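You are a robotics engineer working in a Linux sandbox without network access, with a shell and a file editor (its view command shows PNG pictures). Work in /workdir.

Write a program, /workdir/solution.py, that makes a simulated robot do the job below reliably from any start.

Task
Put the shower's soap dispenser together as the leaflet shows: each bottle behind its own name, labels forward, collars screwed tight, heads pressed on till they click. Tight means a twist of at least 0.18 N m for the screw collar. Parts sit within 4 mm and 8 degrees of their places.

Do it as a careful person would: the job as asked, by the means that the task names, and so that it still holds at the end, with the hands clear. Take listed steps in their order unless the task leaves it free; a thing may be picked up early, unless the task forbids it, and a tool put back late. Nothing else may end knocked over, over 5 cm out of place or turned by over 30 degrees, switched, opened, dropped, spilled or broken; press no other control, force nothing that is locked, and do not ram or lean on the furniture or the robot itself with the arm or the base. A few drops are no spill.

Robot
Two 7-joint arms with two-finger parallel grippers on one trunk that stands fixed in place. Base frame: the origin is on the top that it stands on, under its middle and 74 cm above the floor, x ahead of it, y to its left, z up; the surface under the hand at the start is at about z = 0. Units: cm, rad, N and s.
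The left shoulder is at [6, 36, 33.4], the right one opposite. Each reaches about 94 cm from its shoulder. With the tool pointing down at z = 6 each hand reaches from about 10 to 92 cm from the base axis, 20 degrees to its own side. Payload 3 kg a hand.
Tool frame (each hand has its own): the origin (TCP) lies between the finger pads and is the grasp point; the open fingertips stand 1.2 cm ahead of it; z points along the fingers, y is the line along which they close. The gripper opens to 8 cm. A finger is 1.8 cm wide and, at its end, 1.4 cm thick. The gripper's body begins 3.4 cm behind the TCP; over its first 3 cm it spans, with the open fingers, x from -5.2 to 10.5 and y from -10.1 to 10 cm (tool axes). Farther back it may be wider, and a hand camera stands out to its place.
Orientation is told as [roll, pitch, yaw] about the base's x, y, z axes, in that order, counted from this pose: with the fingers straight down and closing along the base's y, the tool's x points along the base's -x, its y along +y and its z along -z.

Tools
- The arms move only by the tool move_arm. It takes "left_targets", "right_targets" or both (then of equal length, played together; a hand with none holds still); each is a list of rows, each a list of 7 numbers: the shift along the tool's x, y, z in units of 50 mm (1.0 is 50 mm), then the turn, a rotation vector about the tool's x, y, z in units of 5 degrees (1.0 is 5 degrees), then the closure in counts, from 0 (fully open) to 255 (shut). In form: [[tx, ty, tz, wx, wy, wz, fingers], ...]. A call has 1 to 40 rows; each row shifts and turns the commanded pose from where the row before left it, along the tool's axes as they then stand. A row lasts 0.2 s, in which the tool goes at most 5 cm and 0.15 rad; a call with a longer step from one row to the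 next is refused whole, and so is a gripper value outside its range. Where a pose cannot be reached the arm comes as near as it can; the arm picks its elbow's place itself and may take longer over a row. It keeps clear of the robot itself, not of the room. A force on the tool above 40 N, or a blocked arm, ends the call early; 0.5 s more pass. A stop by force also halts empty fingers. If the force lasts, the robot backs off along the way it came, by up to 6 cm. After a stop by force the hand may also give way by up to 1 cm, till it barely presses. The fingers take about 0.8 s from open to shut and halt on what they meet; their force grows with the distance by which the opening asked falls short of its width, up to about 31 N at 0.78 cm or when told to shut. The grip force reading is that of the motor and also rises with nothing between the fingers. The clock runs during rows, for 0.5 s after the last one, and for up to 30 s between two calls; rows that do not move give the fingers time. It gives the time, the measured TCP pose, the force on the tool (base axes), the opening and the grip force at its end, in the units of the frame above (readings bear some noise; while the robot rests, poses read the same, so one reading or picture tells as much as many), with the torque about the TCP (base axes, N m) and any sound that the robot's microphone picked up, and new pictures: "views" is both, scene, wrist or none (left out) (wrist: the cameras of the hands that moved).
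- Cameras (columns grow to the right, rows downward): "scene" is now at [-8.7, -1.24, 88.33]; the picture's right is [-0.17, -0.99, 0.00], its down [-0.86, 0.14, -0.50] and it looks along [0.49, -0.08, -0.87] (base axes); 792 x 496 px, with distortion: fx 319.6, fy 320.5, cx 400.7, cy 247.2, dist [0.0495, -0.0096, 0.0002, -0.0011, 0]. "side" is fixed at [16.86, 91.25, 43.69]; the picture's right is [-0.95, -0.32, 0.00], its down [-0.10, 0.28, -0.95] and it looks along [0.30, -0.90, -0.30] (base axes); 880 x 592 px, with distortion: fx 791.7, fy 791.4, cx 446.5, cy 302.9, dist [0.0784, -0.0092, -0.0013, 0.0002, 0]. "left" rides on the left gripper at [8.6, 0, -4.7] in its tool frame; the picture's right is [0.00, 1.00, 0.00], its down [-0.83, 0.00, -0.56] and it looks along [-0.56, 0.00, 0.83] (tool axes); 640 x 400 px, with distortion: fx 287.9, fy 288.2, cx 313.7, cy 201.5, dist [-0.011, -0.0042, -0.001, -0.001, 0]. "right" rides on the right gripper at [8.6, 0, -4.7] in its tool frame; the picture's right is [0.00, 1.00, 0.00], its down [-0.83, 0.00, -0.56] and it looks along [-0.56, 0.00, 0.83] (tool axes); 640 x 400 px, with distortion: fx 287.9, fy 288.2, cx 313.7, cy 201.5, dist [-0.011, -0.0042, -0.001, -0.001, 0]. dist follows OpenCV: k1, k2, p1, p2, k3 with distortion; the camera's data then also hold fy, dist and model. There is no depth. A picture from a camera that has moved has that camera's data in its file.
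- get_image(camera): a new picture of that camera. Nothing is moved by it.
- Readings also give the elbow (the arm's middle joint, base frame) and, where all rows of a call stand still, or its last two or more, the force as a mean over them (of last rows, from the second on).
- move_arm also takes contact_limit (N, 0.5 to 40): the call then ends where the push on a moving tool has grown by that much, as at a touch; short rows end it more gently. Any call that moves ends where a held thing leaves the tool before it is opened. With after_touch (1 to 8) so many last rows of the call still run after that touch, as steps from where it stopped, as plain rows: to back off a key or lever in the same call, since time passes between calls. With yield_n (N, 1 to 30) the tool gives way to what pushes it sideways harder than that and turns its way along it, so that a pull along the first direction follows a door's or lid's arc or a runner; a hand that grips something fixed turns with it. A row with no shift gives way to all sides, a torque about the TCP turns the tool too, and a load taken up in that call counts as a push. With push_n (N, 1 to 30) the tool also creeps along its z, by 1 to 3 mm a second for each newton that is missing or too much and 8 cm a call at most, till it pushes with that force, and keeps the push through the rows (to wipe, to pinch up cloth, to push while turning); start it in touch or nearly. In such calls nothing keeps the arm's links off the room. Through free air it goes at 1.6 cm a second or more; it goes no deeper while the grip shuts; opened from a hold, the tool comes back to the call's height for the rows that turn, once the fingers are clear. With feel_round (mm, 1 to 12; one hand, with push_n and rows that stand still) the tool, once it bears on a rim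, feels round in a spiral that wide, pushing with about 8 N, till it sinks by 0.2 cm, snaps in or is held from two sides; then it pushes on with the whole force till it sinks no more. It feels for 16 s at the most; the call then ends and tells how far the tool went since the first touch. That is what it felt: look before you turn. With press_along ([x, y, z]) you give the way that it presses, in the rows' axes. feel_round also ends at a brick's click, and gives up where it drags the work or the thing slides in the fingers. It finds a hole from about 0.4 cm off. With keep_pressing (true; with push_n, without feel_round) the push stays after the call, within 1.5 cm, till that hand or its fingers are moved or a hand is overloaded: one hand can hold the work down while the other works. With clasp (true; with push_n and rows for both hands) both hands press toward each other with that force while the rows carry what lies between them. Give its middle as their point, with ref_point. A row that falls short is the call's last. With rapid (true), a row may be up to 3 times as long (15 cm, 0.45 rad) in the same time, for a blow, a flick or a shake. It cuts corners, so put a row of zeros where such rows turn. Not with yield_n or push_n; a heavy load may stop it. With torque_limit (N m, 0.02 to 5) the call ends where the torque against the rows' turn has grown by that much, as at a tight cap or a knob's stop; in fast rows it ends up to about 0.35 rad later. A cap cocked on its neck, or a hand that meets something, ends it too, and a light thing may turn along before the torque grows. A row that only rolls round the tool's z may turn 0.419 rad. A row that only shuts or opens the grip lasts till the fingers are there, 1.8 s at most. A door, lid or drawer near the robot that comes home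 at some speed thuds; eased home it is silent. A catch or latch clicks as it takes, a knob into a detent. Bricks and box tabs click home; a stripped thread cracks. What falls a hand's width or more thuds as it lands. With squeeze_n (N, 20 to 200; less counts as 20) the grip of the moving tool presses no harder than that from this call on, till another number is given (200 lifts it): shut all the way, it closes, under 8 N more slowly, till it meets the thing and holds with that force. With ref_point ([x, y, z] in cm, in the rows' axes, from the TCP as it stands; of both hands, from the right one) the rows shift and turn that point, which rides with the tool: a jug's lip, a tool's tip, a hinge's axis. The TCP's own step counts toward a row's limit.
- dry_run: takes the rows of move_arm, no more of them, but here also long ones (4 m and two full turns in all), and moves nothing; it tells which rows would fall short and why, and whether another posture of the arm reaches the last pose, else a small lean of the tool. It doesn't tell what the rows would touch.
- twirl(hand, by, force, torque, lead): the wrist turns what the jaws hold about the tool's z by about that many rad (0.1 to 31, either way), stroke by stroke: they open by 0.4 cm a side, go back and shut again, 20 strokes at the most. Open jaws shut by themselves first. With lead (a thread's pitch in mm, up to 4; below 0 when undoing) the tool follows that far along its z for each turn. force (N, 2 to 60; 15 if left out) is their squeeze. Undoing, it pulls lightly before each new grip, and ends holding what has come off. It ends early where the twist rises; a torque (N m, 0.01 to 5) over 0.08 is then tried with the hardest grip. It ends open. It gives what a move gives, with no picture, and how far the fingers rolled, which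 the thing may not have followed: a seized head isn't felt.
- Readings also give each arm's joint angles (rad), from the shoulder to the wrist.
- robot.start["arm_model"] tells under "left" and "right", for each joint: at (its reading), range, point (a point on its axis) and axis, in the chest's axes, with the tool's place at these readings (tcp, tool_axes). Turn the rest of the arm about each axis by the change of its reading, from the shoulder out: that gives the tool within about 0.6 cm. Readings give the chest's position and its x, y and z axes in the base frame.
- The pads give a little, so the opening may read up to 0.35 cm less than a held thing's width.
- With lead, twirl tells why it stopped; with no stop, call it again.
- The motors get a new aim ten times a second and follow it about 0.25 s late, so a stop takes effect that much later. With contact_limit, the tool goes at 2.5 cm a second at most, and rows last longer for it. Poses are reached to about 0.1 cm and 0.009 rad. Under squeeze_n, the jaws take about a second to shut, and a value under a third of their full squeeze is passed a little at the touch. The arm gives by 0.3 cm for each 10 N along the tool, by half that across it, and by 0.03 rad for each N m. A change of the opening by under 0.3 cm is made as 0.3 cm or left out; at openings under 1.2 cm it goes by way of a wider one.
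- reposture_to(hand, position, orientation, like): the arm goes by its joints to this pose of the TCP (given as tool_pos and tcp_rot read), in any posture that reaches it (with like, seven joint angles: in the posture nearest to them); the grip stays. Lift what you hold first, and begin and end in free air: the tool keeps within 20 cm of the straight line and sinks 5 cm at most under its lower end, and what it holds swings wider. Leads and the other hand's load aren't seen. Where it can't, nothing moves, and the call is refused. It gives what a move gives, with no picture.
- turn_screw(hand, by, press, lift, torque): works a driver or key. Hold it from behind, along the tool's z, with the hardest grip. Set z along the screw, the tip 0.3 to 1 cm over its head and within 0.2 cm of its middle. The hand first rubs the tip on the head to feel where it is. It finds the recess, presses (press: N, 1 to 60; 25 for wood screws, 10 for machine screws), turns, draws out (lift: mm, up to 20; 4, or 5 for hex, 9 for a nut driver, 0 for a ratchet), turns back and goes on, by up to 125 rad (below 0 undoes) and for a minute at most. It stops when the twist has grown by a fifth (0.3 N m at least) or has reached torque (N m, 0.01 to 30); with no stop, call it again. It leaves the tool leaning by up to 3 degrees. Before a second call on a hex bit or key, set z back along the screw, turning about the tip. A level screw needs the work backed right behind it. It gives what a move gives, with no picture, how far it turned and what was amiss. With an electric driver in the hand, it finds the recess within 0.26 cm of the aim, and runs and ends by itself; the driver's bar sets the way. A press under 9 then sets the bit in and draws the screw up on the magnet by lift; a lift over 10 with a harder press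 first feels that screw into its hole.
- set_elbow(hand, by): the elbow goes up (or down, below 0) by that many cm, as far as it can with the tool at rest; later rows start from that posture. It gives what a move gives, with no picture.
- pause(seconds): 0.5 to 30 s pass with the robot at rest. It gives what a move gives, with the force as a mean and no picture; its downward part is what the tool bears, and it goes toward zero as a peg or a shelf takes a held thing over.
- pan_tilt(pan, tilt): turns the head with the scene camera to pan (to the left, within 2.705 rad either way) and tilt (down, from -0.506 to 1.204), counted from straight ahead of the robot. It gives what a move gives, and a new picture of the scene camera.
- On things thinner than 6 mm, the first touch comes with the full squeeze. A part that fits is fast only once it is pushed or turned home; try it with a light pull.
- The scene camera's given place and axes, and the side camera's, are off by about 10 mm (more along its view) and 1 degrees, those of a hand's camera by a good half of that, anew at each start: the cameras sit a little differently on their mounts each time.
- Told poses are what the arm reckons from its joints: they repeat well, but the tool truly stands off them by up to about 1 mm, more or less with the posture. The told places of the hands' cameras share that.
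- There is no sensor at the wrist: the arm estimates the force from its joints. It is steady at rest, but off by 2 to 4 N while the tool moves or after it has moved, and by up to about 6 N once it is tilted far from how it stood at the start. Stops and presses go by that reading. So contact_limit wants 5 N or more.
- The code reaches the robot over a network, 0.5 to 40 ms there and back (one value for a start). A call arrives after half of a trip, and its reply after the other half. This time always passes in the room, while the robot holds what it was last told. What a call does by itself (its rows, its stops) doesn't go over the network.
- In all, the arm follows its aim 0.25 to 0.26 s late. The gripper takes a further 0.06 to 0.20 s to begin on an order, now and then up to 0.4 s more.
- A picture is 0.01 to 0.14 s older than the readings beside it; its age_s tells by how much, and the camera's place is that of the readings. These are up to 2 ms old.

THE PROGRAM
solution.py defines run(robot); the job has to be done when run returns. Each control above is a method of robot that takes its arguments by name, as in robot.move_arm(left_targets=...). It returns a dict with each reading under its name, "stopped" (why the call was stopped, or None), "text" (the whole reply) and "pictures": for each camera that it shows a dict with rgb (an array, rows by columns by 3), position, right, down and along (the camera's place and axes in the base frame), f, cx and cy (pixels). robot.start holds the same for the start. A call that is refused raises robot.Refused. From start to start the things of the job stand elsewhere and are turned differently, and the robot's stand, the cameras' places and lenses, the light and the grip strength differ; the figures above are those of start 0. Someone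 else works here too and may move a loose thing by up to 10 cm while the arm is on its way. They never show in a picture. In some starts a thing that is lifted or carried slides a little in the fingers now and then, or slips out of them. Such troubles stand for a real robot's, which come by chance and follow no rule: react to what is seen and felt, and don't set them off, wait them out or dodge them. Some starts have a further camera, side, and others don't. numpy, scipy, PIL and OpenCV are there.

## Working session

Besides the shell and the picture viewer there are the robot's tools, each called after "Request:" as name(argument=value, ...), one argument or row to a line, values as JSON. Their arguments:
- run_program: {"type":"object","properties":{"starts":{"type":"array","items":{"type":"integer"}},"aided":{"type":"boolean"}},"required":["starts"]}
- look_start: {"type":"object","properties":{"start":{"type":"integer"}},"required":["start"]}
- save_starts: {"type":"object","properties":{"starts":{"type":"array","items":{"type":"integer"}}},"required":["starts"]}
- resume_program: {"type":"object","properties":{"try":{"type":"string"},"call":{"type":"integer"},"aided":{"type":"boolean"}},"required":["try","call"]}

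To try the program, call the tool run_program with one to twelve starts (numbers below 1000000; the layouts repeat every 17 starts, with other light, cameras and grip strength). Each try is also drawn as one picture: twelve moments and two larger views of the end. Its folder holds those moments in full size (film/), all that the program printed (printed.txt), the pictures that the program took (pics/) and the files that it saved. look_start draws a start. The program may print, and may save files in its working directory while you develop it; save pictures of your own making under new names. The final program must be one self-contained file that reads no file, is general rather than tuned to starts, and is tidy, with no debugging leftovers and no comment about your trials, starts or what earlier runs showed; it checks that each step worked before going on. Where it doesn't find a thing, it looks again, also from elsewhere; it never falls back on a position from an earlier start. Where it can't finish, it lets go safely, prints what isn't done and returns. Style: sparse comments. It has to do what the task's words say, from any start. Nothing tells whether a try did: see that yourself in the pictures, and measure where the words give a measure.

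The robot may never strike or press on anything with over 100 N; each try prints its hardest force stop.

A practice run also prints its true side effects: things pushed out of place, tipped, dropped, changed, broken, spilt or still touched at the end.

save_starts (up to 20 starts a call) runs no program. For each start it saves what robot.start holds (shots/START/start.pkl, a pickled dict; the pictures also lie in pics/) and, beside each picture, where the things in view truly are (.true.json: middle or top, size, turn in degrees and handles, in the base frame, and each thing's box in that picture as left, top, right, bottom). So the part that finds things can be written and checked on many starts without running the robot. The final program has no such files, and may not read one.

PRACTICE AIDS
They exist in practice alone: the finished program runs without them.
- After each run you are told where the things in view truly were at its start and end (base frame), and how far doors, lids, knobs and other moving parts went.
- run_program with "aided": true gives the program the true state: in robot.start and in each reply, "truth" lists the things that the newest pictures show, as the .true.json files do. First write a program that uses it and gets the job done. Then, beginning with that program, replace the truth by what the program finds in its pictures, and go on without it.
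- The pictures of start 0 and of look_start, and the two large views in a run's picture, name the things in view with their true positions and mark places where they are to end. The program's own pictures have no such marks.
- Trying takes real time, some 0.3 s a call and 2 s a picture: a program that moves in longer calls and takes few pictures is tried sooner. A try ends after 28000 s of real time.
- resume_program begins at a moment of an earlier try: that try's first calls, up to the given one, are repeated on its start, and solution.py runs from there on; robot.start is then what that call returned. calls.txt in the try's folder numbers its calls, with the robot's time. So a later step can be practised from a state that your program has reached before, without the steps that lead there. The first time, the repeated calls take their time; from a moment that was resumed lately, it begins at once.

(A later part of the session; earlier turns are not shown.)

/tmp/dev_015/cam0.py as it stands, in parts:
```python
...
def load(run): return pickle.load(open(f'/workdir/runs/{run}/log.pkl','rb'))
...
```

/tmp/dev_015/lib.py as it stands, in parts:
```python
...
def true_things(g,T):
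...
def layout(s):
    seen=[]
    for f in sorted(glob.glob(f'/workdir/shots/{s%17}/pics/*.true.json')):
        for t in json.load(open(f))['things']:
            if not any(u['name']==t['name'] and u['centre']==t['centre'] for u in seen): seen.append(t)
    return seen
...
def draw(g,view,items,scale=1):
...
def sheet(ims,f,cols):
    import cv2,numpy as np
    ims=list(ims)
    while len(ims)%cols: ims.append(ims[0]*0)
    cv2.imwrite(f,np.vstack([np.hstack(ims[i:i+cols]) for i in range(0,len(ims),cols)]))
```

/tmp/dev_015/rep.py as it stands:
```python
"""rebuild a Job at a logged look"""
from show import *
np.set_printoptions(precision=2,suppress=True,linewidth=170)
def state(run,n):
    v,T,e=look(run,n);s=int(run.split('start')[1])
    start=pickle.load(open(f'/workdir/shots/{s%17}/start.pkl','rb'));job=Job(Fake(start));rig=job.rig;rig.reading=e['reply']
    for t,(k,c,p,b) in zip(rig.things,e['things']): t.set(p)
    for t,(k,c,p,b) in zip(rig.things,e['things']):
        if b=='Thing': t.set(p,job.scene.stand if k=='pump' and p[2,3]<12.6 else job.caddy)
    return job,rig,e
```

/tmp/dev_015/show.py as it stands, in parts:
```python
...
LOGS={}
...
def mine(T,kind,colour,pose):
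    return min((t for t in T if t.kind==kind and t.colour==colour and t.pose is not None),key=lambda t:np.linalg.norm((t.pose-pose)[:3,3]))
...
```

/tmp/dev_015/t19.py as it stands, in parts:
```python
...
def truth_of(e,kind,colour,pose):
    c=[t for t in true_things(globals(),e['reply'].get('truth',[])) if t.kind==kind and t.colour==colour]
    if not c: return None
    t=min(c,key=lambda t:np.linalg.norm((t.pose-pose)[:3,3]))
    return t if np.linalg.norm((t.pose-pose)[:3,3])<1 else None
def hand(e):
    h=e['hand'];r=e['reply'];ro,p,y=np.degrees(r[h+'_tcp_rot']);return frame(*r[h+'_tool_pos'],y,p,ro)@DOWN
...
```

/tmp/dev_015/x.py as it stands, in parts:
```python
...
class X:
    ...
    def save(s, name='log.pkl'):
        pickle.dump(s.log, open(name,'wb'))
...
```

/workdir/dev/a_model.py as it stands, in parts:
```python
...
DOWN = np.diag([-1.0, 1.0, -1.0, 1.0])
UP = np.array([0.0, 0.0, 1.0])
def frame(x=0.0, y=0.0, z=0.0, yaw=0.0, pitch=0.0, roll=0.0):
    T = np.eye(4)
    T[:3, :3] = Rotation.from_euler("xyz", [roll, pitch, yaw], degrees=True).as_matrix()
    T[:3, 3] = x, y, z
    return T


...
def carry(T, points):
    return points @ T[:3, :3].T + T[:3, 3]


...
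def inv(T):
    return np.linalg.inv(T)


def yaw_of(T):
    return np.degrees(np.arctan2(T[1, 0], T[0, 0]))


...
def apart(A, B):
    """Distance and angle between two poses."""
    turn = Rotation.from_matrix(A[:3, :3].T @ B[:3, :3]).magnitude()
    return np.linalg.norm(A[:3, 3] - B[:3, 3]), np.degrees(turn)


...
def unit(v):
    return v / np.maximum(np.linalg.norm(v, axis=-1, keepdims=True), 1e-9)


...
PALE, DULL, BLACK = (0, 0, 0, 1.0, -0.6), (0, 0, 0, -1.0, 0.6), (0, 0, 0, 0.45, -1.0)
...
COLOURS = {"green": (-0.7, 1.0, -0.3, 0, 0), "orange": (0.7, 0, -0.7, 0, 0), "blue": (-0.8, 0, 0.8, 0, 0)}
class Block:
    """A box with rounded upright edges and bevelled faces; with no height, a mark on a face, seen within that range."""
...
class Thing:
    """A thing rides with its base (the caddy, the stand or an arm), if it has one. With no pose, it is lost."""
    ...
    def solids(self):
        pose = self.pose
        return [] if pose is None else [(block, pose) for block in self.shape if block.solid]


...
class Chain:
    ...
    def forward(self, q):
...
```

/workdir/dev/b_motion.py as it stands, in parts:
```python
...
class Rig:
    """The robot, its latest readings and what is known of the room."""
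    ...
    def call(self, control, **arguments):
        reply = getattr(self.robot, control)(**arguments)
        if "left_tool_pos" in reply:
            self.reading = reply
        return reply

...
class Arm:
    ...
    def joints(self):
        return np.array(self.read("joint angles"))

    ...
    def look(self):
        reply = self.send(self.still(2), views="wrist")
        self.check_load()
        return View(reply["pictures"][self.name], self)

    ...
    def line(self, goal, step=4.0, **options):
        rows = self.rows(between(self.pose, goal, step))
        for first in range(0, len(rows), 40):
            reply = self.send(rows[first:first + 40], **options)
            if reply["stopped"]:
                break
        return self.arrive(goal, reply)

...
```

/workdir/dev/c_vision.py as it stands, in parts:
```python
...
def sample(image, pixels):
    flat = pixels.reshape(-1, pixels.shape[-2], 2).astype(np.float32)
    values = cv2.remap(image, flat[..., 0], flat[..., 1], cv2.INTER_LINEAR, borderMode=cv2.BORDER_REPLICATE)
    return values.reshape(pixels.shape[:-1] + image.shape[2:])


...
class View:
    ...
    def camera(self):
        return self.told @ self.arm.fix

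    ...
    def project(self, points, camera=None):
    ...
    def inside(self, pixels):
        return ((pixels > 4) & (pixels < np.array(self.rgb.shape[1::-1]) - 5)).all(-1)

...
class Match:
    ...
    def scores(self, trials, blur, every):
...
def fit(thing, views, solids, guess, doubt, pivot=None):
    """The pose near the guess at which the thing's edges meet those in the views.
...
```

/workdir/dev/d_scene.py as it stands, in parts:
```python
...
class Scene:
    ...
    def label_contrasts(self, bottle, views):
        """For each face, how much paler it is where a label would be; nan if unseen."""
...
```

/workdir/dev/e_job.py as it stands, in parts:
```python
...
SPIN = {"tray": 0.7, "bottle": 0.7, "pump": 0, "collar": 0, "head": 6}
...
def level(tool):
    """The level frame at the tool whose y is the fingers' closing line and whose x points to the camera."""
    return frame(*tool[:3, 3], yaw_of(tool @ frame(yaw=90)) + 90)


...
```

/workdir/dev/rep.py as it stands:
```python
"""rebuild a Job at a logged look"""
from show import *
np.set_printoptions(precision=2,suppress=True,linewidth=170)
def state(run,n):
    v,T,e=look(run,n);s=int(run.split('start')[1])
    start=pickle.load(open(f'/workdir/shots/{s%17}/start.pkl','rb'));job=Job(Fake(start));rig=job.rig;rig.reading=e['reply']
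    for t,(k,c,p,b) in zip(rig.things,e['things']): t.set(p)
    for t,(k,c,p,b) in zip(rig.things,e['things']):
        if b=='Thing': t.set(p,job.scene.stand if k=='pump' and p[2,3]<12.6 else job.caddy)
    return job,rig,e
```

```bash
cd /workdir/dev && cat > t33.py <<'E'
"""relative error held - seat, for several ways of fitting the held thing"""
from t19 import *
np.set_printoptions(precision=2,suppress=True,linewidth=170)
S=collections.defaultdict(list)
for d in sorted(glob.glob('/workdir/runs/01[56]_*')):
    run=os.path.basename(d);look(run,0);taken=None;cnt=0
    for n,e in enumerate(LOGS[run]):
        held=[t for t in e['things'] if t[3]=='Arm']
        if not held: taken=None;continue
        k,c,pose,_=held[0];P=hand(e)
        if taken is None: taken=inv(P)@pose;cnt=0
        cnt+=1
        if cnt not in (2,3): continue
        v,T,_=look(run,n);th=[t for t in T if t.b=='Arm'][0];sol=[s for u in T if u is not th for s in u.solids()]
        t=truth_of(e,k,c,P@taken)
        if t is None or t.tilt>1: continue
        seat=[f for f in e['fits'] if f[4] is None and (f[3][0]<.3 if k in('pump','collar','head') else f[0]=='caddy')]
        if not seat or seat[-1][6]<.45: continue
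        f=seat[-1];ts=truth_of(e,f[0],f[1],f[5])
        if ts is None: continue
        A=level(P)[:3,:3].T;se=A@(f[5]-ts.pose)[:3,3];row=[se]
        sp=SPIN[k];scores=[]
        row.append(A@(P@taken-t.pose)[:3,3])
        for doubt in ((.04,.3,.04,.4,.5,sp),(.3,.3,0,.4,.5,sp),(.3,.3,.3,.4,.5,sp)):
            r=fit(th,[v],sol,P@taken,doubt,level(P));row.append(A@(r.pose-t.pose)[:3,3]);scores.append(r.score)
        S[k].append((run,e['hand'],np.array(row),scores,np.degrees(np.arccos(-P[2,2]))))
    del LOGS[run]
pickle.dump(dict(S),open('/tmp/t33.pkl','wb'))
for k,L in S.items():
    R=np.array([l[2] for l in L]);print(k,len(L),'seat',R[:,0].mean(0),R[:,0].std(0),'scores',np.array([l[3] for l in L]).mean(0),np.percentile([l[3] for l in L],10,axis=0))
    for i,name in enumerate(('mech','firm','xy','xyz')):
        D=R[:,i+1]-R[:,0];print('   ',name,'abs',R[:,i+1].mean(0),R[:,i+1].std(0),' rel',D.mean(0),D.std(0),'max',np.abs(D).max(0))
E
time python t33.py
```

```text
tray 39 seat [-0.02 -0.05  0.  ] [0.06 0.06 0.  ] scores [0.49 0.57 0.66] [0.35 0.49 0.53]
    mech abs [-0.04 -0.01  0.13] [0.09 0.05 0.12]  rel [-0.02  0.04  0.13] [0.1  0.07 0.12] max [0.21 0.18 0.46]
    firm abs [-0.04 -0.02  0.13] [0.09 0.1  0.12]  rel [-0.02  0.03  0.13] [0.1  0.09 0.12] max [0.22 0.26 0.46]
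    xy abs [-0.12 -0.02  0.13] [0.07 0.11 0.12]  rel [-0.11  0.02  0.13] [0.07 0.09 0.12] max [0.4  0.26 0.46]
    xyz abs [-0.11 -0.03  0.19] [0.08 0.08 0.17]  rel [-0.09  0.01  0.19] [0.09 0.07 0.17] max [0.35 0.21 0.7 ]
bottle 92 seat [-0.05 -0.04  0.  ] [0.08 0.07 0.  ] scores [0.59 0.78 0.81] [0.36 0.7  0.72]
    mech abs [-0.07 -0.01  0.01] [0.11 0.05 0.04]  rel [-0.02  0.03  0.01] [0.09 0.06 0.04] max [0.21 0.17 0.09]
    firm abs [-0.08 -0.04  0.01] [0.11 0.09 0.04]  rel [-0.03 -0.    0.01] [0.09 0.06 0.04] max [0.2  0.14 0.09]
    xy abs [-0.15 -0.04  0.01] [0.08 0.08 0.04]  rel [-0.1  -0.    0.01] [0.06 0.05 0.04] max [0.23 0.13 0.09]
    xyz abs [-0.15 -0.04  0.02] [0.08 0.08 0.05]  rel [-0.1  -0.    0.02] [0.05 0.05 0.05] max [0.23 0.13 0.14]
pump 107 seat [-0.01 -0.01 -0.  ] [0.06 0.07 0.  ] scores [0.56 0.59 0.6 ] [0.44 0.48 0.48]
    mech abs [-0.09  0.    0.  ] [0.1  0.05 0.03]  rel [-0.08  0.01  0.  ] [0.07 0.06 0.03] max [0.27 0.17 0.08]
    firm abs [-0.09 -0.01  0.  ] [0.1  0.07 0.03]  rel [-0.08 -0.    0.  ] [0.07 0.06 0.03] max [0.27 0.14 0.08]
    xy abs [-0.13 -0.01  0.  ] [0.08 0.07 0.03]  rel [-0.12 -0.    0.  ] [0.06 0.06 0.03] max [0.25 0.14 0.08]
    xyz abs [-0.12 -0.01  0.02] [0.09 0.07 0.04]  rel [-0.11 -0.    0.02] [0.06 0.06 0.04] max [0.25 0.14 0.11]
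collar 97 seat [-0.03 -0.02 -0.  ] [0.07 0.07 0.  ] scores [0.26 0.58 0.66] [0.07 0.29 0.47]
    mech abs [-0.11  0.    0.01] [0.08 0.04 0.04]  rel [-0.08  0.03  0.01] [0.08 0.07 0.04] max [0.25 0.2  0.18]
    firm abs [-0.11 -0.01  0.01] [0.08 0.06 0.04]  rel [-0.08  0.01  0.01] [0.08 0.07 0.04] max [0.26 0.22 0.17]
    xy abs [-0.25 -0.01  0.01] [0.09 0.07 0.04]  rel [-0.22  0.01  0.01] [0.08 0.06 0.04] max [0.36 0.18 0.18]
    xyz abs [-0.15 -0.02  0.08] [0.07 0.08 0.04]  rel [-0.12  0.    0.08] [0.06 0.05 0.04] max [0.24 0.11 0.16]
head 30 seat [-0.06  0.   -0.  ] [0.06 0.07 0.  ] scores [0.46 0.63 0.74] [0.3  0.48 0.51]
    mech abs [-0.02  0.01  0.02] [0.14 0.04 0.06]  rel [0.03 0.   0.02] [0.13 0.07 0.06] max [0.38 0.17 0.25]
    firm abs [-0.02  0.01  0.03] [0.14 0.05 0.06]  rel [0.03 0.   0.03] [0.13 0.06 0.06] max [0.38 0.17 0.24]
    xy abs [-0.13  0.01  0.02] [0.09 0.05 0.06]  rel [-0.08  0.    0.02] [0.08 0.05 0.06] max [0.28 0.11 0.25]
    xyz abs [-0.04  0.01  0.11] [0.09 0.06 0.06]  rel [0.01 0.   0.11] [0.08 0.04 0.06] max [0.21 0.09 0.27]
real	1m7.373s
user	1m46.765s
sys	0m2.512s
```

```bash
cd /workdir/dev && cat > t34.py <<'E'
"""overlay at the true pose: t34 run:n:kind:x,y,w"""
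from t19 import *
ims=[]
for a in sys.argv[1:]:
    run,n,k,*box=a.split(':');v,T,e=look(run,int(n));f=[f for f in e['fits'] if f[0]==k][-1];t=truth_of(e,k,f[1],f[5]);th=mine(T,k,f[1],f[2])
    c=v.project(carry(t.pose,t.shape[0].pose[:3,3]));w=int(box[0]) if box else 213;x,y=int(max(c[0]-w/2,0)),int(np.clip(c[1]-w*5/16,0,400-w*5/8));sc=round(640/w)
    im=draw(globals(),v,[(th,t.pose,[s for u in T if u is not th for s in u.solids()])],sc)[y*sc:(y+w*5//8)*sc,x*sc:(x+w)*sc];ims.append(cv2.resize(im,(640,400)))
sheet(ims,'/workdir/v/a.png',2)
E
python t34.py 016_start11:86:collar 016_start6:83:collar 016_start5:73:collar 016_start14:94:head; python - <<'E'
import json,glob
for t in json.load(open('/workdir/shots/0/pics/000_scene.true.json'))['things']:
    if any(k in t['name'] for k in('collar','head')): print({k:v for k,v in t.items() if k!='box'})
E
```

```text
{'name': 'screw collar', 'centre': [35.5, -23.5, 1.0], 'size': [3.4, 3.4, 1.9], 'yaw': 98.0, 'tilt': 0, 'foot_top_z': [0.0, 1.9]}
{'name': 'pump head', 'centre': [23.3, -24.6, 1.1], 'size': [2.2, 5.2, 2.1], 'yaw': -113.0, 'tilt': 0, 'foot_top_z': [0.0, 2.1]}
{'name': 'screw collar', 'centre': [35.1, -29.9, 1.0], 'size': [3.4, 3.4, 1.9], 'yaw': 73.0, 'tilt': 0, 'foot_top_z': [0.0, 1.9]}
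{'name': 'pump head', 'centre': [34.6, -36.5, 1.1], 'size': [2.2, 5.2, 2.1], 'yaw': -100.0, 'tilt': 0, 'foot_top_z': [0.0, 2.1]}
{'name': 'screw collar', 'centre': [41.5, -40.3, 1.0], 'size': [3.4, 3.4, 1.9], 'yaw': 88.0, 'tilt': 0, 'foot_top_z': [0.0, 1.9]}
{'name': 'pump head', 'centre': [25.3, -38.2, 1.1], 'size': [2.2, 5.2, 2.1], 'yaw': -62.0, 'tilt': 0, 'foot_top_z': [0.0, 2.1]}
```

View /workdir/v/a.png

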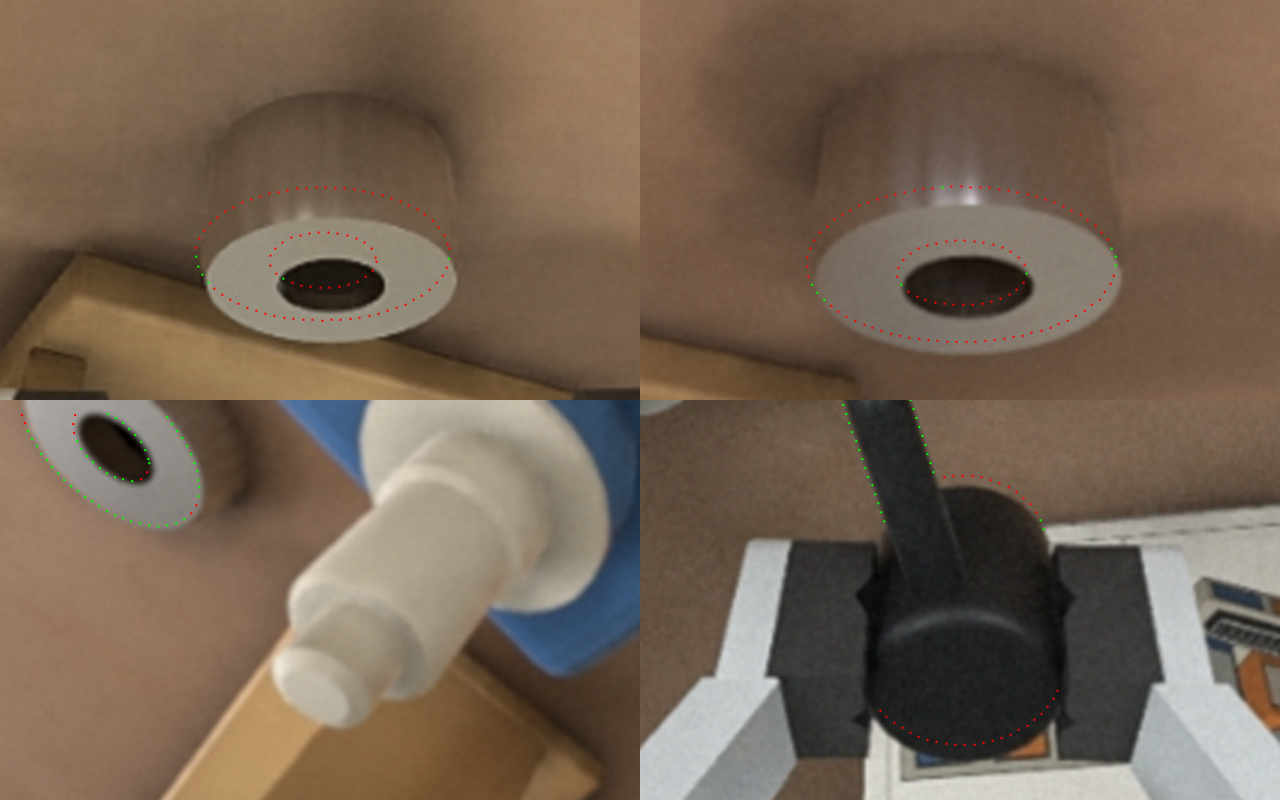

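```bash
cd /workdir && grep -nE "green" runs/016_start13/log.txt | cut -c1-200 | head -24; grep -nE "PRINT|> (lose|search|take)|FOUND" runs/016_start13/log.txt | cut -c1-200 | head -20
```

```text
2:[  61.6 c29] > search 10 views ['leaflet', 'stand', 'green bottle', 'orange bottle', 'blue bottle', 'tray', 'pump', 'pump', 'pump', 'collar', 'collar', 'collar', 'head', 'head', 'head']
31:[ 135.2 c67] > take green bottle right cost 5.0 at [30.  30.5  0. ] lean 15 final True
32:[ 145.5 c72]     v20 follow green bottle s0.88 n146 moved 0.14/1.2 err 0.01 -0.03 0.00 yaw -89.8 tilt 0/0.0
33:[ 149.5 c76]     v21 follow green bottle s0.75 n201 moved 0.01/0.5 err 0.01 -0.02 0.00 yaw -89.3 tilt 0/0.0
35:[ 162.5 c84]     v22 see_hold green bottle s0.30 n196 moved 0.10/0.0 err -0.13 0.11 0.03 yaw -90.0 tilt 0/0.2
36:[ 162.5 c84]     v22 slid green bottle s0.80 n199 moved 0.29/0.1 err 0.05 -0.07 -0.11 yaw -90.0 tilt 0/0.3
38:[ 164.6 c86]     v23 see_hold green bottle s0.75 n201 moved 0.01/0.0 err 0.02 -0.14 -0.09 yaw -90.0 tilt 0/0.3
39:[ 164.6 c86]     v23 slid green bottle s0.80 n200 moved 0.04/0.0 err 0.04 -0.16 -0.10 yaw -90.0 tilt 0/0.3
41:[ 166.7 c88]     v24 see_hold green bottle s0.75 n201 moved 0.05/0.0 err 0.03 -0.06 -0.09 yaw -90.0 tilt 1/0.5
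42:[ 166.7 c88]     v24 slid green bottle s0.79 n199 moved 0.07/0.1 err 0.06 -0.09 -0.10 yaw -90.0 tilt 1/0.5
44:[ 171.8 c91]   lowered green bottle z 0.87 short -0.01 F [-0.2, -0.2, 1.9]
45:[ 172.7 c92]     v25 see_hold green bottle s0.72 n168 moved 0.05/0.0 err -0.03 -0.13 -0.13 yaw -90.0 tilt 0/0.3
46:[ 172.7 c92]     v25 slid green bottle s0.80 n162 moved 0.12/0.5 err 0.02 -0.21 -0.10 yaw -90.0 tilt 0/0.6
48:[ 175.7 c95]     v26 inspect green bottle s0.84 n137 moved 0.05/0.1 err -0.07 -0.03 -0.00 yaw -90.1 tilt 0/0.1
49:[ 175.7 c95]     v26 inspect green bottle s0.91 n134 moved 0.19/0.2 err 0.01 -0.11 -0.18 yaw -90.1 tilt 0/0.2
99:[ 306.1 c188]     v48 see_part green bottle s0.85 n82 moved 0.05/0.0 err -0.10 -0.03 -0.00 yaw -90.1 tilt 0/0.0
103:[ 308.3 c190]     v49 see_part green bottle s0.85 n79 moved 0.02/0.0 err -0.12 -0.04 -0.00 yaw -90.1 tilt 0/0.0
107:[ 310.5 c192]     v50 see_part green bottle s0.85 n79 moved 0.02/0.0 err -0.14 -0.04 -0.00 yaw -90.1 tilt 0/0.0
244:[ 452.9 c283]     v72 see_part green bottle s0.69 n100 moved 0.06/0.0 err -0.10 -0.06 -0.00 yaw -89.9 tilt 0/0.0
262:[ 456.0 c285]     v73 see_part green bottle s0.66 n99 moved 0.05/0.0 err -0.16 0.00 -0.00 yaw -90.1 tilt 0/0.0
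280:[ 459.2 c287]     v74 see_part green bottle s0.67 n101 moved 0.04/0.0 err -0.12 -0.02 -0.00 yaw -90.1 tilt 0/0.0
1:[  23.7 c14] > search 4 views ['leaflet'][]
2:[  61.6 c29] > search 10 views ['leaflet', 'stand', 'green bottle', 'orange bottle', 'blue bottle', 'tray', 'pump', 'pump', 'pump', 'collar', 'collar', 'collar', 'head', 'head', 'head']
4:[  86.2 c31] > take tray right cost 3.6 at [50.7 -5.1  0. ] lean 0 final True
31:[ 135.2 c67] > take green bottle right cost 5.0 at [30.  30.5  0. ] lean 15 final True
50:[ 175.7 c95] > take orange bottle right cost 2.7 at [30.6 18.1  0. ] lean 0 final True
67:[ 215.6 c123] > take blue bottle right cost 2.8 at [40.3 17.3  0. ] lean 0 final True
71:[ 232.9 c136] > lose blue bottle [40.2 17.2  5.5]
72:[ 234.2 c137] PRINT the blue bottle has slipped out of the right hand
73:[ 241.8 c144] > search 2 views ['blue bottle'][('blue dispenser bottle', [40.3, 17.0, 6.1], -41.0, 0)]
74:[ 241.8 c144]   FOUND blue bottle centre [40.3 17.1  0. ] tilt 0
76:[ 247.9 c146] > take blue bottle right cost 2.8 at [40.3 17.   0. ] lean 0 final True
92:[ 281.7 c172] > take pump right cost 2.9 at [ 52.2 -36.8  12.2] lean 0 final True
131:[ 327.8 c203] > take pump right cost 2.9 at [ 51.7 -30.7  12.2] lean 0 final True
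187:[ 378.5 c237] > take pump right cost 2.9 at [ 51.1 -24.7  12.2] lean 0 final True
223:[ 420.1 c263] > take collar left cost 2.8 at [ 35.4 -22.1   0. ] lean 15 final True
306:[ 583.3 c315] > take collar left cost 2.3 at [ 36.8 -31.9   0. ] lean 0 final True
340:[ 728.3 c356] > take collar left cost 3.5 at [ 42.7 -26.    0. ] lean 15 final True
430:[ 881.6 c397] > take head left cost 2.5 at [ 28.2 -25.7   0. ] lean 0 final True
502:[ 971.4 c472] PRINT the head does not go into its place
613:[1043.8 c536] PRINT the head does not go into its place
```

```bash
cd /workdir/dev && cat > t35.py <<'E'
from rep import *
run=sys.argv[1];job,rig,e=state(run,10);sc=job.scene
views=[look(run,n)[0] for n in range(int(sys.argv[2]))]
for v in views: v.arm.fix=[x['fix'] for x in LOGS[run][10:] if x['hand']==v.arm.name][0]
for c,b in sc.bottles.items():
    print(c,b.pose[:3,3],yaw_of(b.pose),[t['yaw'] for t in layout(int(run.split('start')[1])) if c in t['name']])
    for i,v in enumerate(views):
        k=sc.label_contrasts(b,[v])
        if not np.isnan(k).all(): print('   ',i,k)
ims=[]
b=sc.bottles[sys.argv[3]]
for v in views:
    c=v.project(b.pose[:3,3]+5*UP)
    if v.inside(c) and not np.isnan(sc.label_contrasts(b,[v])).all():
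        im=v.lens['rgb'][...,::-1].copy();x,y=int(np.clip(c[0]-100,0,440)),int(np.clip(c[1]-75,0,250));ims.append(cv2.resize(im[y:y+150,x:x+200],(400,300)))
sheet(ims,'/workdir/v/a.png',3)
E
python t35.py 016_start13 10 green
```

```text
green [29.96 30.5   0.  ] -161.9874150416455 [-71.0]
    1 [ nan  nan 0.05 0.05]
    2 [ nan 0.29  nan  nan]
    4 [  nan  0.18 -0.42   nan]
    5 [  nan   nan -0.39   nan]
    8 [ nan  nan 0.08  nan]
orange [30.6  18.08  0.  ] 54.14866139024681 [-126.0]
    1 [-0.02   nan   nan   nan]
    2 [ nan  nan  nan 0.15]
    3 [0.06  nan  nan 0.08]
    4 [ nan  nan  nan 0.47]
    5 [0.04  nan  nan  nan]
    6 [0.09  nan  nan 0.35]
    7 [nan nan nan 0.1]
    8 [0.08  nan  nan  nan]
    9 [0.08  nan  nan 0.09]
blue [40.2  17.21  0.  ] 47.380582053557106 [-43.0]
    0 [ nan  nan 0.02  nan]
    2 [ nan  nan  nan 0.77]
    3 [0.06  nan  nan 0.79]
    4 [ nan  nan  nan 0.85]
    5 [0.06  nan  nan 0.77]
    6 [0.06  nan  nan 0.84]
    7 [ nan  nan  nan 0.77]
    8 [0.04  nan  nan 0.72]
    9 [0.14  nan  nan 0.78]
```

View /workdir/v/a.png

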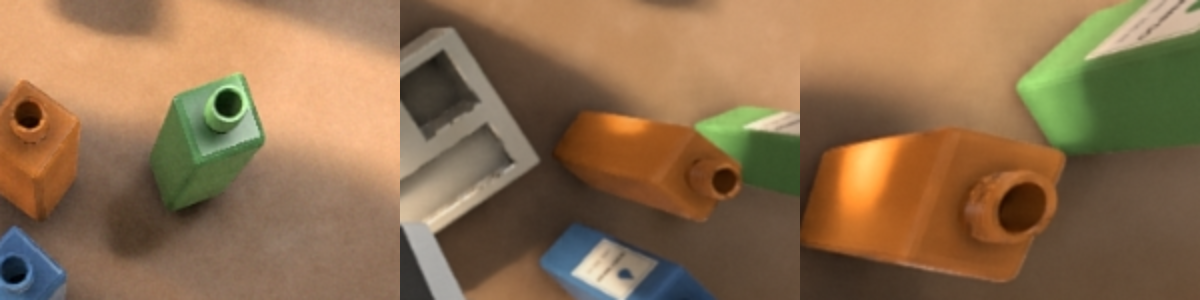

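```bash
cd /workdir/dev && cat > t36.py <<'E'
from rep import *
from t19 import truth_of
ims=[]
for run in ('016_start13','016_start4','016_start1'):
    look(run,0)
    for n in range(40):
        v,T,e=look(run,n)
        for t in true_things(globals(),e['reply'].get('truth',[])):
            if t.kind!='bottle' or t.tilt: continue
            face=t.pose@frame(y=-2.5);c=carry(face,np.array([0,0,5.]));d=v.camera[:3,3]-c
            if n<10: v.arm.fix=[x['fix'] for x in LOGS[run][10:] if x['hand']==v.arm.name][0]
            if unit(d)@-face[:3,1]>.55 and np.linalg.norm(d)<32 and v.inside(v.project(carry(face,np.array([[-2.5,0,1],[2.5,0,10.]])))).all():
                r=fit(t,[v],[],t.pose,(.5,.5,0,0,0,3));face=r.pose@frame(y=-2.5)
                g=np.stack(np.meshgrid(np.arange(-3,3,.04),0.,np.arange(11,0,-.04),indexing='ij'),-1)[:,0].transpose(1,0,2)
                im=sample(v.lens['rgb'][...,::-1].copy(),v.project(carry(face,g)));ims.append(im)
    del LOGS[run]
print(len(ims));m=np.median(ims,0).astype(np.uint8)
L=np.log(m.astype(float)+20).min(2)
dx=np.gradient(L[100:180].mean(0));dz=np.gradient(L[:,45:105].mean(1))
print('x',-3+.04*dx[20:130].argmax()+.8,-3+.04*dx[20:130].argmin()+.8,'z',11-.04*(dz[30:250].argmax()+30),11-.04*(dz[30:250].argmin()+30))
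sheet([m]+ims[::max(1,len(ims)//15)][:15],'/workdir/v/a.png',8)
E
python t36.py
```

```text
7
x -1.9599999999999997 1.9600000000000002 z 8.96 3.8
```

View /workdir/v/a.png

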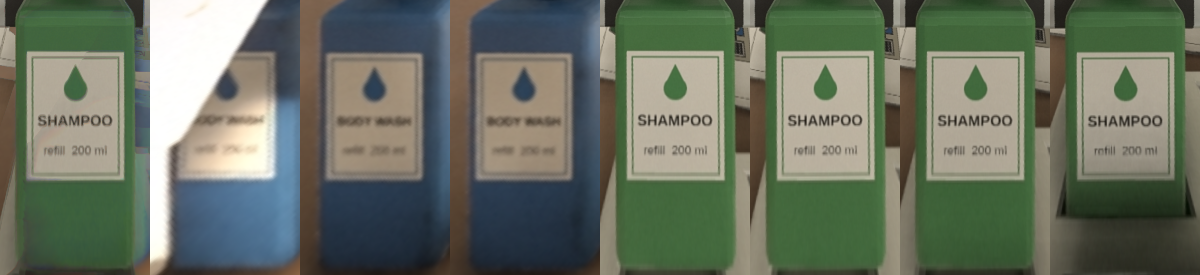

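```bash
cd /workdir/dev && cat > t37.py <<'E'
from rep import *
from t19 import truth_of
R=[]
def label(colour,kind):
    t=Thing('tray');c=np.array(COLOURS[colour])
    tint={0:tuple(-c),1:PALE,2:tuple(-c+[0,0,0,.3,0])}[kind]
    t.shape=[Block(3.92,5.16,0,0,tint,base=frame(y=-2.5,z=6.38,roll=90))];return t
for d in sorted(glob.glob('/workdir/runs/01[56]_*')):
    run=os.path.basename(d);look(run,0);s=int(run.split('start')[1]);true={t.colour:t for t in true_things(globals(),layout(s)) if t.colour}
    first=min(i for i,e in enumerate(LOGS[run]) if all(t[2] is not None for t in e['things']))
    for n in range(first+3):
        v,T,e=look(run,n)
        if n<first: T=look(run,first)[1];v.arm.fix=[x['fix'] for x in LOGS[run][first:] if x['hand']==v.arm.name][0]
        sol=[x for t in T for x in t.solids()]
        for b in T:
            if not b.colour or apart(b.pose,true[b.colour].pose)[0]>1: continue
            for side in range(4):
                P=b.pose@frame(yaw=90*side);c=carry(P,np.array([0,-2.5,6.4]));cos=unit(v.camera[:3,3]-c)@-P[:3,1]
                if cos<.15: continue
                fs=[fit(label(b.colour,k),[v],sol,P,(.15,.15,0,0,0,1.5)) for k in range(3)]
                if fs[0].seen: R.append((s,n,list(COLOURS).index(b.colour),apart(P,true[b.colour].pose)[1]<30,cos,np.linalg.norm(v.camera[:3,3]-c),fs[0].seen,*[f.score for f in fs]))
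    del LOGS[run]
R=np.array(R);np.save('/tmp/t37.npy',R)
for lo,hi in ((.15,.22),(.22,.3),(.3,.45),(.45,1)):
  for n0,n1 in ((6,14),(14,999)):
    for lab in (1,0):
        m=(R[:,3]==lab)&(R[:,4]>=lo)&(R[:,4]<hi)&(R[:,6]>=n0)&(R[:,6]<n1)
        if m.any(): print(lo,n0,'label' if lab else 'bare ',m.sum(),*[np.percentile(R[m,7+k],[0,5,50] if lab else [50,95,100]) for k in range(3)])
E
time python t37.py
```

```text
Traceback (most recent call last):
  File "/workdir/dev/t37.py", line 13, in <module>
    if n<first: T=look(run,first)[1];v.arm.fix=[x['fix'] for x in LOGS[run][first:] if x['hand']==v.arm.name][0]
                                               ~~~~~~~~~~~~~~~~~~~~~~~~~~~~~~~~~~~~~~~~~~~~~~~~~~~~~~~~~~~~~~^^^
IndexError: list index out of range

real	0m0.937s
user	0m1.094s
sys	0m0.048s
```

```bash
cd /workdir/dev && sed -i "s/v.arm.fix=\[x\['fix'\] for x in LOGS\[run\]\[first:\] if x\['hand'\]==v.arm.name\]\[0\]/v.arm.fix=[x['fix'] for x in LOGS[run] if x['hand']==v.arm.name][-1]/" t37.py && time python t37.py
```

```text
Traceback (most recent call last):
  File "/workdir/dev/t37.py", line 12, in <module>
    v,T,e=look(run,n)
          ~~~~^^^^^^^
  File "/workdir/dev/show.py", line 7, in look
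    e=LOGS[run][n];a=FakeArm(e['hand']);a.fix=e['fix'];a.width=e['reply'][e['hand']+'_width'];v=View(e['pic'],a);T=[]
      ~~~~~~~~~^^^
IndexError: list index out of range

real	0m3.133s
user	0m3.225s
sys	0m0.108s
```

```bash
cd /workdir/dev && sed -i "s/for n in range(first+3):/for n in range(min(first+3,len(LOGS[run]))):/" t37.py && time python t37.py
```

```text
Traceback (most recent call last):
  File "/workdir/dev/t37.py", line 10, in <module>
    first=min(i for i,e in enumerate(LOGS[run]) if all(t[2] is not None for t in e['things']))
ValueError: min() iterable argument is empty

real	0m30.328s
user	0m29.810s
sys	0m0.664s
```

```bash
cd /workdir/dev && sed -i "s/first=min(i for i,e in enumerate(LOGS\[run\]) if all(t\[2\] is not None for t in e\['things'\]))/first=min([i for i,e in enumerate(LOGS[run]) if all(t[2] is not None for t in e['things'])],default=None)\n    if first is None: continue/" t37.py && time python t37.py
```

```text
0.15 6 label 2 [0.9  0.9  0.91] [0.91 0.91 0.94] [0.92 0.92 0.92]
0.15 6 bare  2 [0.16 0.19 0.19] [0.05 0.1  0.1 ] [0.06 0.11 0.12]
0.15 14 label 23 [0.62 0.64 0.75] [0.74 0.87 0.95] [0.68 0.71 0.93]
0.15 14 bare  36 [0.09 0.44 0.75] [0.12 0.59 0.62] [0.11 0.48 0.75]
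0.22 6 bare  3 [0.17 0.28 0.29] [0.17 0.26 0.27] [0.1  0.27 0.29]
0.22 14 label 30 [0.61 0.65 0.83] [0.41 0.89 0.96] [0.77 0.84 0.94]
0.22 14 bare  72 [0.05 0.22 0.3 ] [0.1  0.39 0.56] [0.07 0.33 0.48]
0.3 6 bare  6 [0.02 0.13 0.16] [0.01 0.08 0.1 ] [0.01 0.17 0.21]
0.3 14 label 31 [0.43 0.66 0.8 ] [0.56 0.66 0.99] [0.65 0.82 0.97]
0.3 14 bare  116 [0.02 0.17 0.3 ] [0.04 0.34 0.46] [0.03 0.25 0.35]
0.45 6 label 4 [0.87 0.87 0.95] [0.9  0.9  0.95] [0.9  0.9  0.96]
0.45 6 bare  22 [0.   0.03 0.07] [0.01 0.08 0.13] [0.   0.06 0.07]
0.45 14 label 80 [0.5  0.57 0.96] [0.52 0.72 0.98] [0.52 0.82 0.98]
0.45 14 bare  305 [0.   0.06 0.22] [0.02 0.12 0.31] [0.02 0.11 0.31]
real	1m17.232s
user	1m15.772s
sys	0m1.576s
```

```bash
cd /workdir && n=$(grep -n "slipped out" runs/016_start16/log.txt | head -1 | cut -d: -f1); sed -n "$((n-5)),$((n+22))p" runs/016_start16/log.txt | grep -v slid | cut -c1-220
```

```text
[ 544.8 c287]     v75 follow collar s1.00 n70 moved 0.08/0.0 err -0.04 -0.02 0.00 yaw 0.0 tilt 0/0.0
[ 549.1 c291]     v76 follow collar s1.00 n111 moved 0.16/0.0 err 0.12 0.01 0.00 yaw 0.0 tilt 0/0.0
[ 553.9 c295] > put 
[ 555.6 c296]    move_arm right stopped:  row 4 (right hand): the held thing left the tool heard: None [42.84, -23.26, 17.77] [0.0, -0.3, -1.0] 0.0
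[ 555.6 c296] > lose collar [ 42.7 -23.3  16.1]
[ 556.7 c297] PRINT the collar has slipped out of the right hand
[ 564.3 c304] > search 2 views ['collar'][('screw collar', [34.6, -6.5, 12.7], 113.0, 0), ('screw collar', [34.1, -19.0, 1.0], 100.0, 0), ('screw collar', [41.4, -22.3, 1.8], 46.0, 148)]
[ 564.3 c304]   FOUND collar centre [ 40.3 -22.1   0. ] tilt 0
[ 564.3 c304] > take collar left cost 2.2 at [ 40.3 -22.1   0. ] lean 0 final True
[ 582.1 c311]     v79 follow collar s0.68 n71 moved 0.08/0.0 err -1.13 0.28 0.20 yaw 0.0 tilt 148/0.0
[ 586.8 c315]     v80 follow collar s0.36 n107 moved 0.07/0.0 err -1.18 0.33 0.20 yaw 0.0 tilt 148/0.0
[ 586.8 c315] > lose collar [ 40.3 -22.    0. ]
[ 586.8 c315] PRINT the collar is not where it was
[ 596.0 c322] > search 2 views ['collar'][('screw collar', [34.6, -6.5, 12.7], 113.0, 0), ('screw collar', [34.1, -19.0, 1.0], 100.0, 0), ('screw collar', [41.4, -22.3, 1.8], 46.0, 148)]
[ 596.0 c322]   FOUND collar centre [ 40.3 -22.1   0. ] tilt 0
[ 596.0 c322] > take collar left cost 2.4 at [ 40.3 -22.    0. ] lean 0 final True
[ 607.2 c325]     v83 follow collar s0.63 n64 moved 0.09/0.0 err -1.04 0.28 0.20 yaw 0.0 tilt 148/0.0
[ 611.4 c329]     v84 follow collar s0.40 n105 moved 0.03/0.0 err -1.02 0.28 0.20 yaw 0.0 tilt 148/0.0
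[ 611.4 c329] > lose collar [ 40.4 -22.    0. ]
[ 611.4 c329] PRINT the collar is not where it was
[ 620.1 c336] > search 2 views ['collar'][('screw collar', [34.6, -6.5, 12.7], 113.0, 0), ('screw collar', [34.1, -19.0, 1.0], 100.0, 0), ('screw collar', [41.4, -22.3, 1.8], 46.0, 148)]
[ 620.1 c336]   FOUND collar centre [ 40.3 -22.    0. ] tilt 0
[ 620.1 c336] > take collar right cost 2.4 at [ 40.3 -22.    0. ] lean 0 final True
[ 635.9 c342]     v87 follow collar s0.70 n70 moved 0.07/0.0 err -1.14 0.30 0.20 yaw 0.0 tilt 148/0.0
[ 640.2 c346]     v88 follow collar s0.35 n112 moved 0.12/0.0 err -1.18 0.41 0.20 yaw 0.0 tilt 148/0.0
[ 640.2 c346] > lose collar [ 40.3 -22.    0. ]
[ 640.2 c346] PRINT the collar is not where it was
[ 648.7 c353] > search 2 views ['collar'][('screw collar', [34.6, -6.5, 12.7], 113.0, 0), ('screw collar', [34.1, -19.0, 1.0], 100.0, 0), ('screw collar', [41.4, -22.3, 1.8], 46.0, 148)]
```

```bash
cd /workdir/dev && python show.py 016_start16:77 016_start16:78:213,130,213 016_start16:79:160,100,320 016_start16:80:160,100,320
```

```text
(no output)
```

View /workdir/v/a.png

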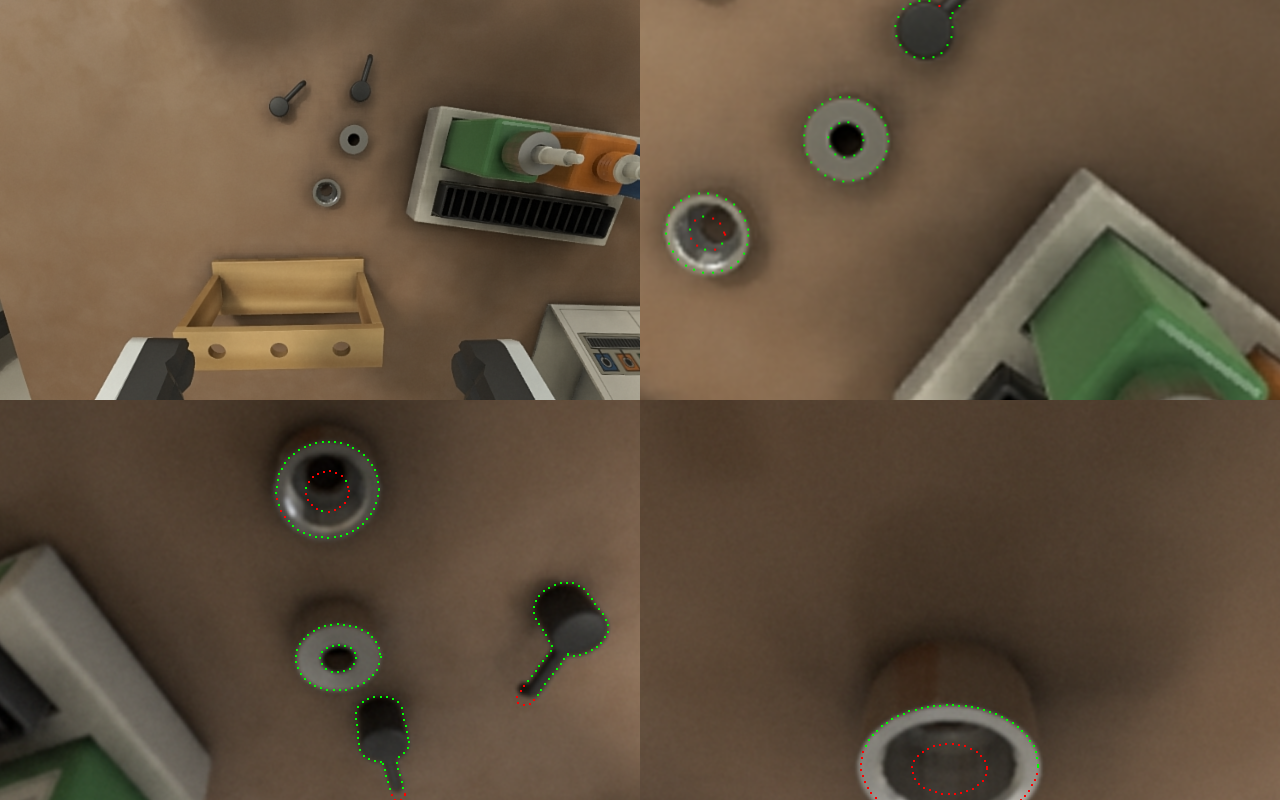

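```bash
cd /workdir && cat > dev/e4.py <<'E'


def run(robot):
    rig = Rig(robot); arm = rig.arms[1]
    def go(q, tag):
        q = np.array(q, float); T = arm.chain.forward(q[None])[2][0]
        try:
            rig.call("reposture_to", hand=arm.name, position=T[:3, 3].tolist(), orientation=Rotation.from_matrix((T @ DOWN)[:3, :3]).as_euler("xyz").tolist(), like=q.tolist())
            print(tag, 'ok', q.round(2).tolist(), arm.joints.round(2).tolist()); return True
        except robot.Refused as e:
            print(tag, 'REFUSED', q.round(2).tolist(), str(e)[:40]); return False
    base = [-0.9, -0.3, 0, 2.3, 0, 0.5, 0.0]
    go(base, 'base')
    for j5, j7 in ((0, 0), (-2.6, 1.7), (2.1, -1.1), (2.0, 0.9)):
        for j6 in (-0.1, -0.25, -0.4, -0.52):
            q = list(base); q[4:] = j5, j6, j7
            if not go(q, 'in '):
                q[5] = -0.05
                if not go(q, 'in0'): break
                q[5] = j6
                arm.line(arm.chain.forward(np.array([q]))[2][0]); print('line', arm.joints.round(2).tolist())
            if not go(base, 'out'):
                q = arm.joints; q[5] = 0.1
                arm.line(arm.chain.forward(np.array([q]))[2][0]); print('line', arm.joints.round(2).tolist())
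                go(base, 'out2')
E
cat dev/a_model.py dev/b_motion.py dev/c_vision.py dev/e4.py > solution.py
```

```text
(no output)
```

Request:
run_program(
  starts=[0],
  aided=true,
)

```text
start 0: the program ran to its end; ended at 105 s after 33 calls; force stops 0; side effects: none; picture: runs/017_start0/film.png
truly, at the start (base frame, cm): dispenser caddy middle [42.0, -4.3, 1.8], turned -81.0 degrees; drip tray middle [23.5, -9.1, 1.1], turned -56.0 degrees; green dispenser bottle middle [40.4, 29.0, 6.1], turned 90.0 degrees; dip pump middle [54.7, -25.4, 8.8], turned -110.0 degrees; orange dispenser bottle middle [30.8, 24.3, 6.1], turned -74.0 degrees; dip pump middle [52.6, -31.0, 8.8], turned -110.0 degrees; blue dispenser bottle middle [46.9, 15.7, 6.1], turned -105.0 degrees; dip pump middle [50.5, -36.6, 8.8], turned -110.0 degrees; screw collar middle [35.5, -23.5, 1.0], turned 98.0 degrees; pump head middle [23.3, -24.6, 1.1], turned -113.0 degrees; screw collar middle [35.1, -29.9, 1.0], turned 73.0 degrees; pump head middle [34.6, -36.5, 1.1], turned -100.0 degrees; screw collar middle [41.5, -40.3, 1.0], turned 88.0 degrees; pump head middle [25.3, -38.2, 1.1], turned -62.0 degrees; pump stand middle [52.6, -31.0, 6.1], turned -110.0 degrees; leaflet middle [68.0, 25.6, 13.3], turned -88.0 degrees
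truly, at the end (base frame, cm): dispenser caddy middle [42.0, -4.3, 1.8], turned -81.0 degrees; drip tray middle [23.5, -9.1, 1.1], turned -56.0 degrees; green dispenser bottle middle [40.4, 29.0, 6.1], turned 90.0 degrees; dip pump middle [54.7, -25.4, 8.8], turned -110.0 degrees; orange dispenser bottle middle [30.8, 24.3, 6.1], turned -74.0 degrees; dip pump middle [52.6, -31.0, 8.8], turned -110.0 degrees; blue dispenser bottle middle [46.9, 15.7, 6.1], turned -105.0 degrees; dip pump middle [50.5, -36.6, 8.8], turned -110.0 degrees; screw collar middle [35.5, -23.5, 1.0], turned 98.0 degrees; pump head middle [23.3, -24.6, 1.1], turned -113.0 degrees; screw collar middle [35.1, -29.9, 1.0], turned 73.0 degrees; pump head middle [34.6, -36.5, 1.1], turned -100.0 degrees; screw collar middle [41.5, -40.3, 1.0], turned 88.0 degrees; pump head middle [25.3, -38.2, 1.1], turned -62.0 degrees; leaflet middle [68.0, 25.6, 13.3], turned -88.0 degrees

in  ok [-0.9, -0.3, 0.0, 2.3, 0.0, -0.4, 0.0] [-0.91, -0.3, 0.0, 2.3, -0.01, -0.4, 0.01]
out ok [-0.9, -0.3, 0.0, 2.3, 0.0, 0.5, 0.0] [-0.87, -0.3, -0.02, 2.3, -0.01, 0.5, 0.01]
in  ok [-0.9, -0.3, 0.0, 2.3, 0.0, -0.52, 0.0] [-0.94, -0.3, 0.03, 2.3, -0.03, -0.52, 0.04]
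out ok [-0.9, -0.3, 0.0, 2.3, 0.0, 0.5, 0.0] [-0.91, -0.3, 0.0, 2.3, 0.0, 0.5, 0.0]
in  ok [-0.9, -0.3, 0.0, 2.3, -2.6, -0.1, 1.7] [-0.85, -0.3, -0.06, 2.32, -2.49, -0.09, 1.57]
out ok [-0.9, -0.3, 0.0, 2.3, 0.0, 0.5, 0.0] [-0.84, -0.3, -0.06, 2.3, -0.04, 0.5, 0.04]
in  ok [-0.9, -0.3, 0.0, 2.3, -2.6, -0.25, 1.7] [-0.96, -0.31, 0.02, 2.33, -2.46, -0.25, 1.56]
out ok [-0.9, -0.3, 0.0, 2.3, 0.0, 0.5, 0.0] [-0.87, -0.3, -0.03, 2.3, -0.03, 0.5, 0.02]
in  ok [-0.9, -0.3, 0.0, 2.3, -2.6, -0.4, 1.7] [-0.95, -0.3, 0.03, 2.31, -2.56, -0.4, 1.66]
out ok [-0.9, -0.3, 0.0, 2.3, 0.0, 0.5, 0.0] [-0.85, -0.3, -0.05, 2.3, -0.03, 0.5, 0.02]
in  ok [-0.9, -0.3, 0.0, 2.3, -2.6, -0.52, 1.7] [-0.94, -0.3, 0.03, 2.31, -2.56, -0.52, 1.66]
out ok [-0.9, -0.3, 0.0, 2.3, 0.0, 0.5, 0.0] [-0.88, -0.3, -0.02, 2.3, -0.01, 0.51, 0.01]
in  ok [-0.9, -0.3, 0.0, 2.3, 2.1, -0.1, -1.1] [-0.96, -0.3, 0.05, 2.31, 2.07, -0.09, -1.06]
out ok [-0.9, -0.3, 0.0, 2.3, 0.0, 0.5, 0.0] [-0.9, -0.3, 0.0, 2.3, 0.0, 0.5, 0.0]
in  ok [-0.9, -0.3, 0.0, 2.3, 2.1, -0.25, -1.1] [-0.86, -0.31, -0.02, 2.34, 1.95, -0.26, -0.93]
out ok [-0.9, -0.3, 0.0, 2.3, 0.0, 0.5, 0.0] [-0.89, -0.3, -0.01, 2.3, -0.0, 0.5, 0.0]
in  ok [-0.9, -0.3, 0.0, 2.3, 2.1, -0.4, -1.1] [-0.93, -0.3, 0.03, 2.3, 2.11, -0.4, -1.11]
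out ok [-0.9, -0.3, 0.0, 2.3, 0.0, 0.5, 0.0] [-0.9, -0.3, 0.0, 2.3, -0.0, 0.5, 0.01]
in  ok [-0.9, -0.3, 0.0, 2.3, 2.1, -0.52, -1.1] [-0.9, -0.3, 0.0, 2.31, 2.09, -0.52, -1.09]
out ok [-0.9, -0.3, 0.0, 2.3, 0.0, 0.5, 0.0] [-0.9, -0.3, 0.0, 2.3, -0.0, 0.5, 0.0]
in  ok [-0.9, -0.3, 0.0, 2.3, 2.0, -0.1, 0.9] [-0.9, -0.3, 0.0, 2.3, 2.0, -0.1, 0.9]
out ok [-0.9, -0.3, 0.0, 2.3, 0.0, 0.5, 0.0] [-0.89, -0.3, -0.01, 2.3, -0.01, 0.5, 0.01]
in  ok [-0.9, -0.3, 0.0, 2.3, 2.0, -0.25, 0.9] [-0.91, -0.3, 0.02, 2.33, 1.92, -0.24, 0.99]
out ok [-0.9, -0.3, 0.0, 2.3, 0.0, 0.5, 0.0] [-0.91, -0.3, 0.01, 2.3, 0.0, 0.5, 0.0]
in  ok [-0.9, -0.3, 0.0, 2.3, 2.0, -0.4, 0.9] [-0.89, -0.3, -0.01, 2.3, 2.0, -0.41, 0.9]
out ok [-0.9, -0.3, 0.0, 2.3, 0.0, 0.5, 0.0] [-0.92, -0.3, 0.02, 2.3, 0.0, 0.5, 0.0]
in  ok [-0.9, -0.3, 0.0, 2.3, 2.0, -0.52, 0.9] [-0.86, -0.3, -0.03, 2.31, 1.96, -0.53, 0.94]
out ok [-0.9, -0.3, 0.0, 2.3, 0.0, 0.5, 0.0] [-0.9, -0.3, 0.0, 2.3, 0.0, 0.5, -0.0]
```

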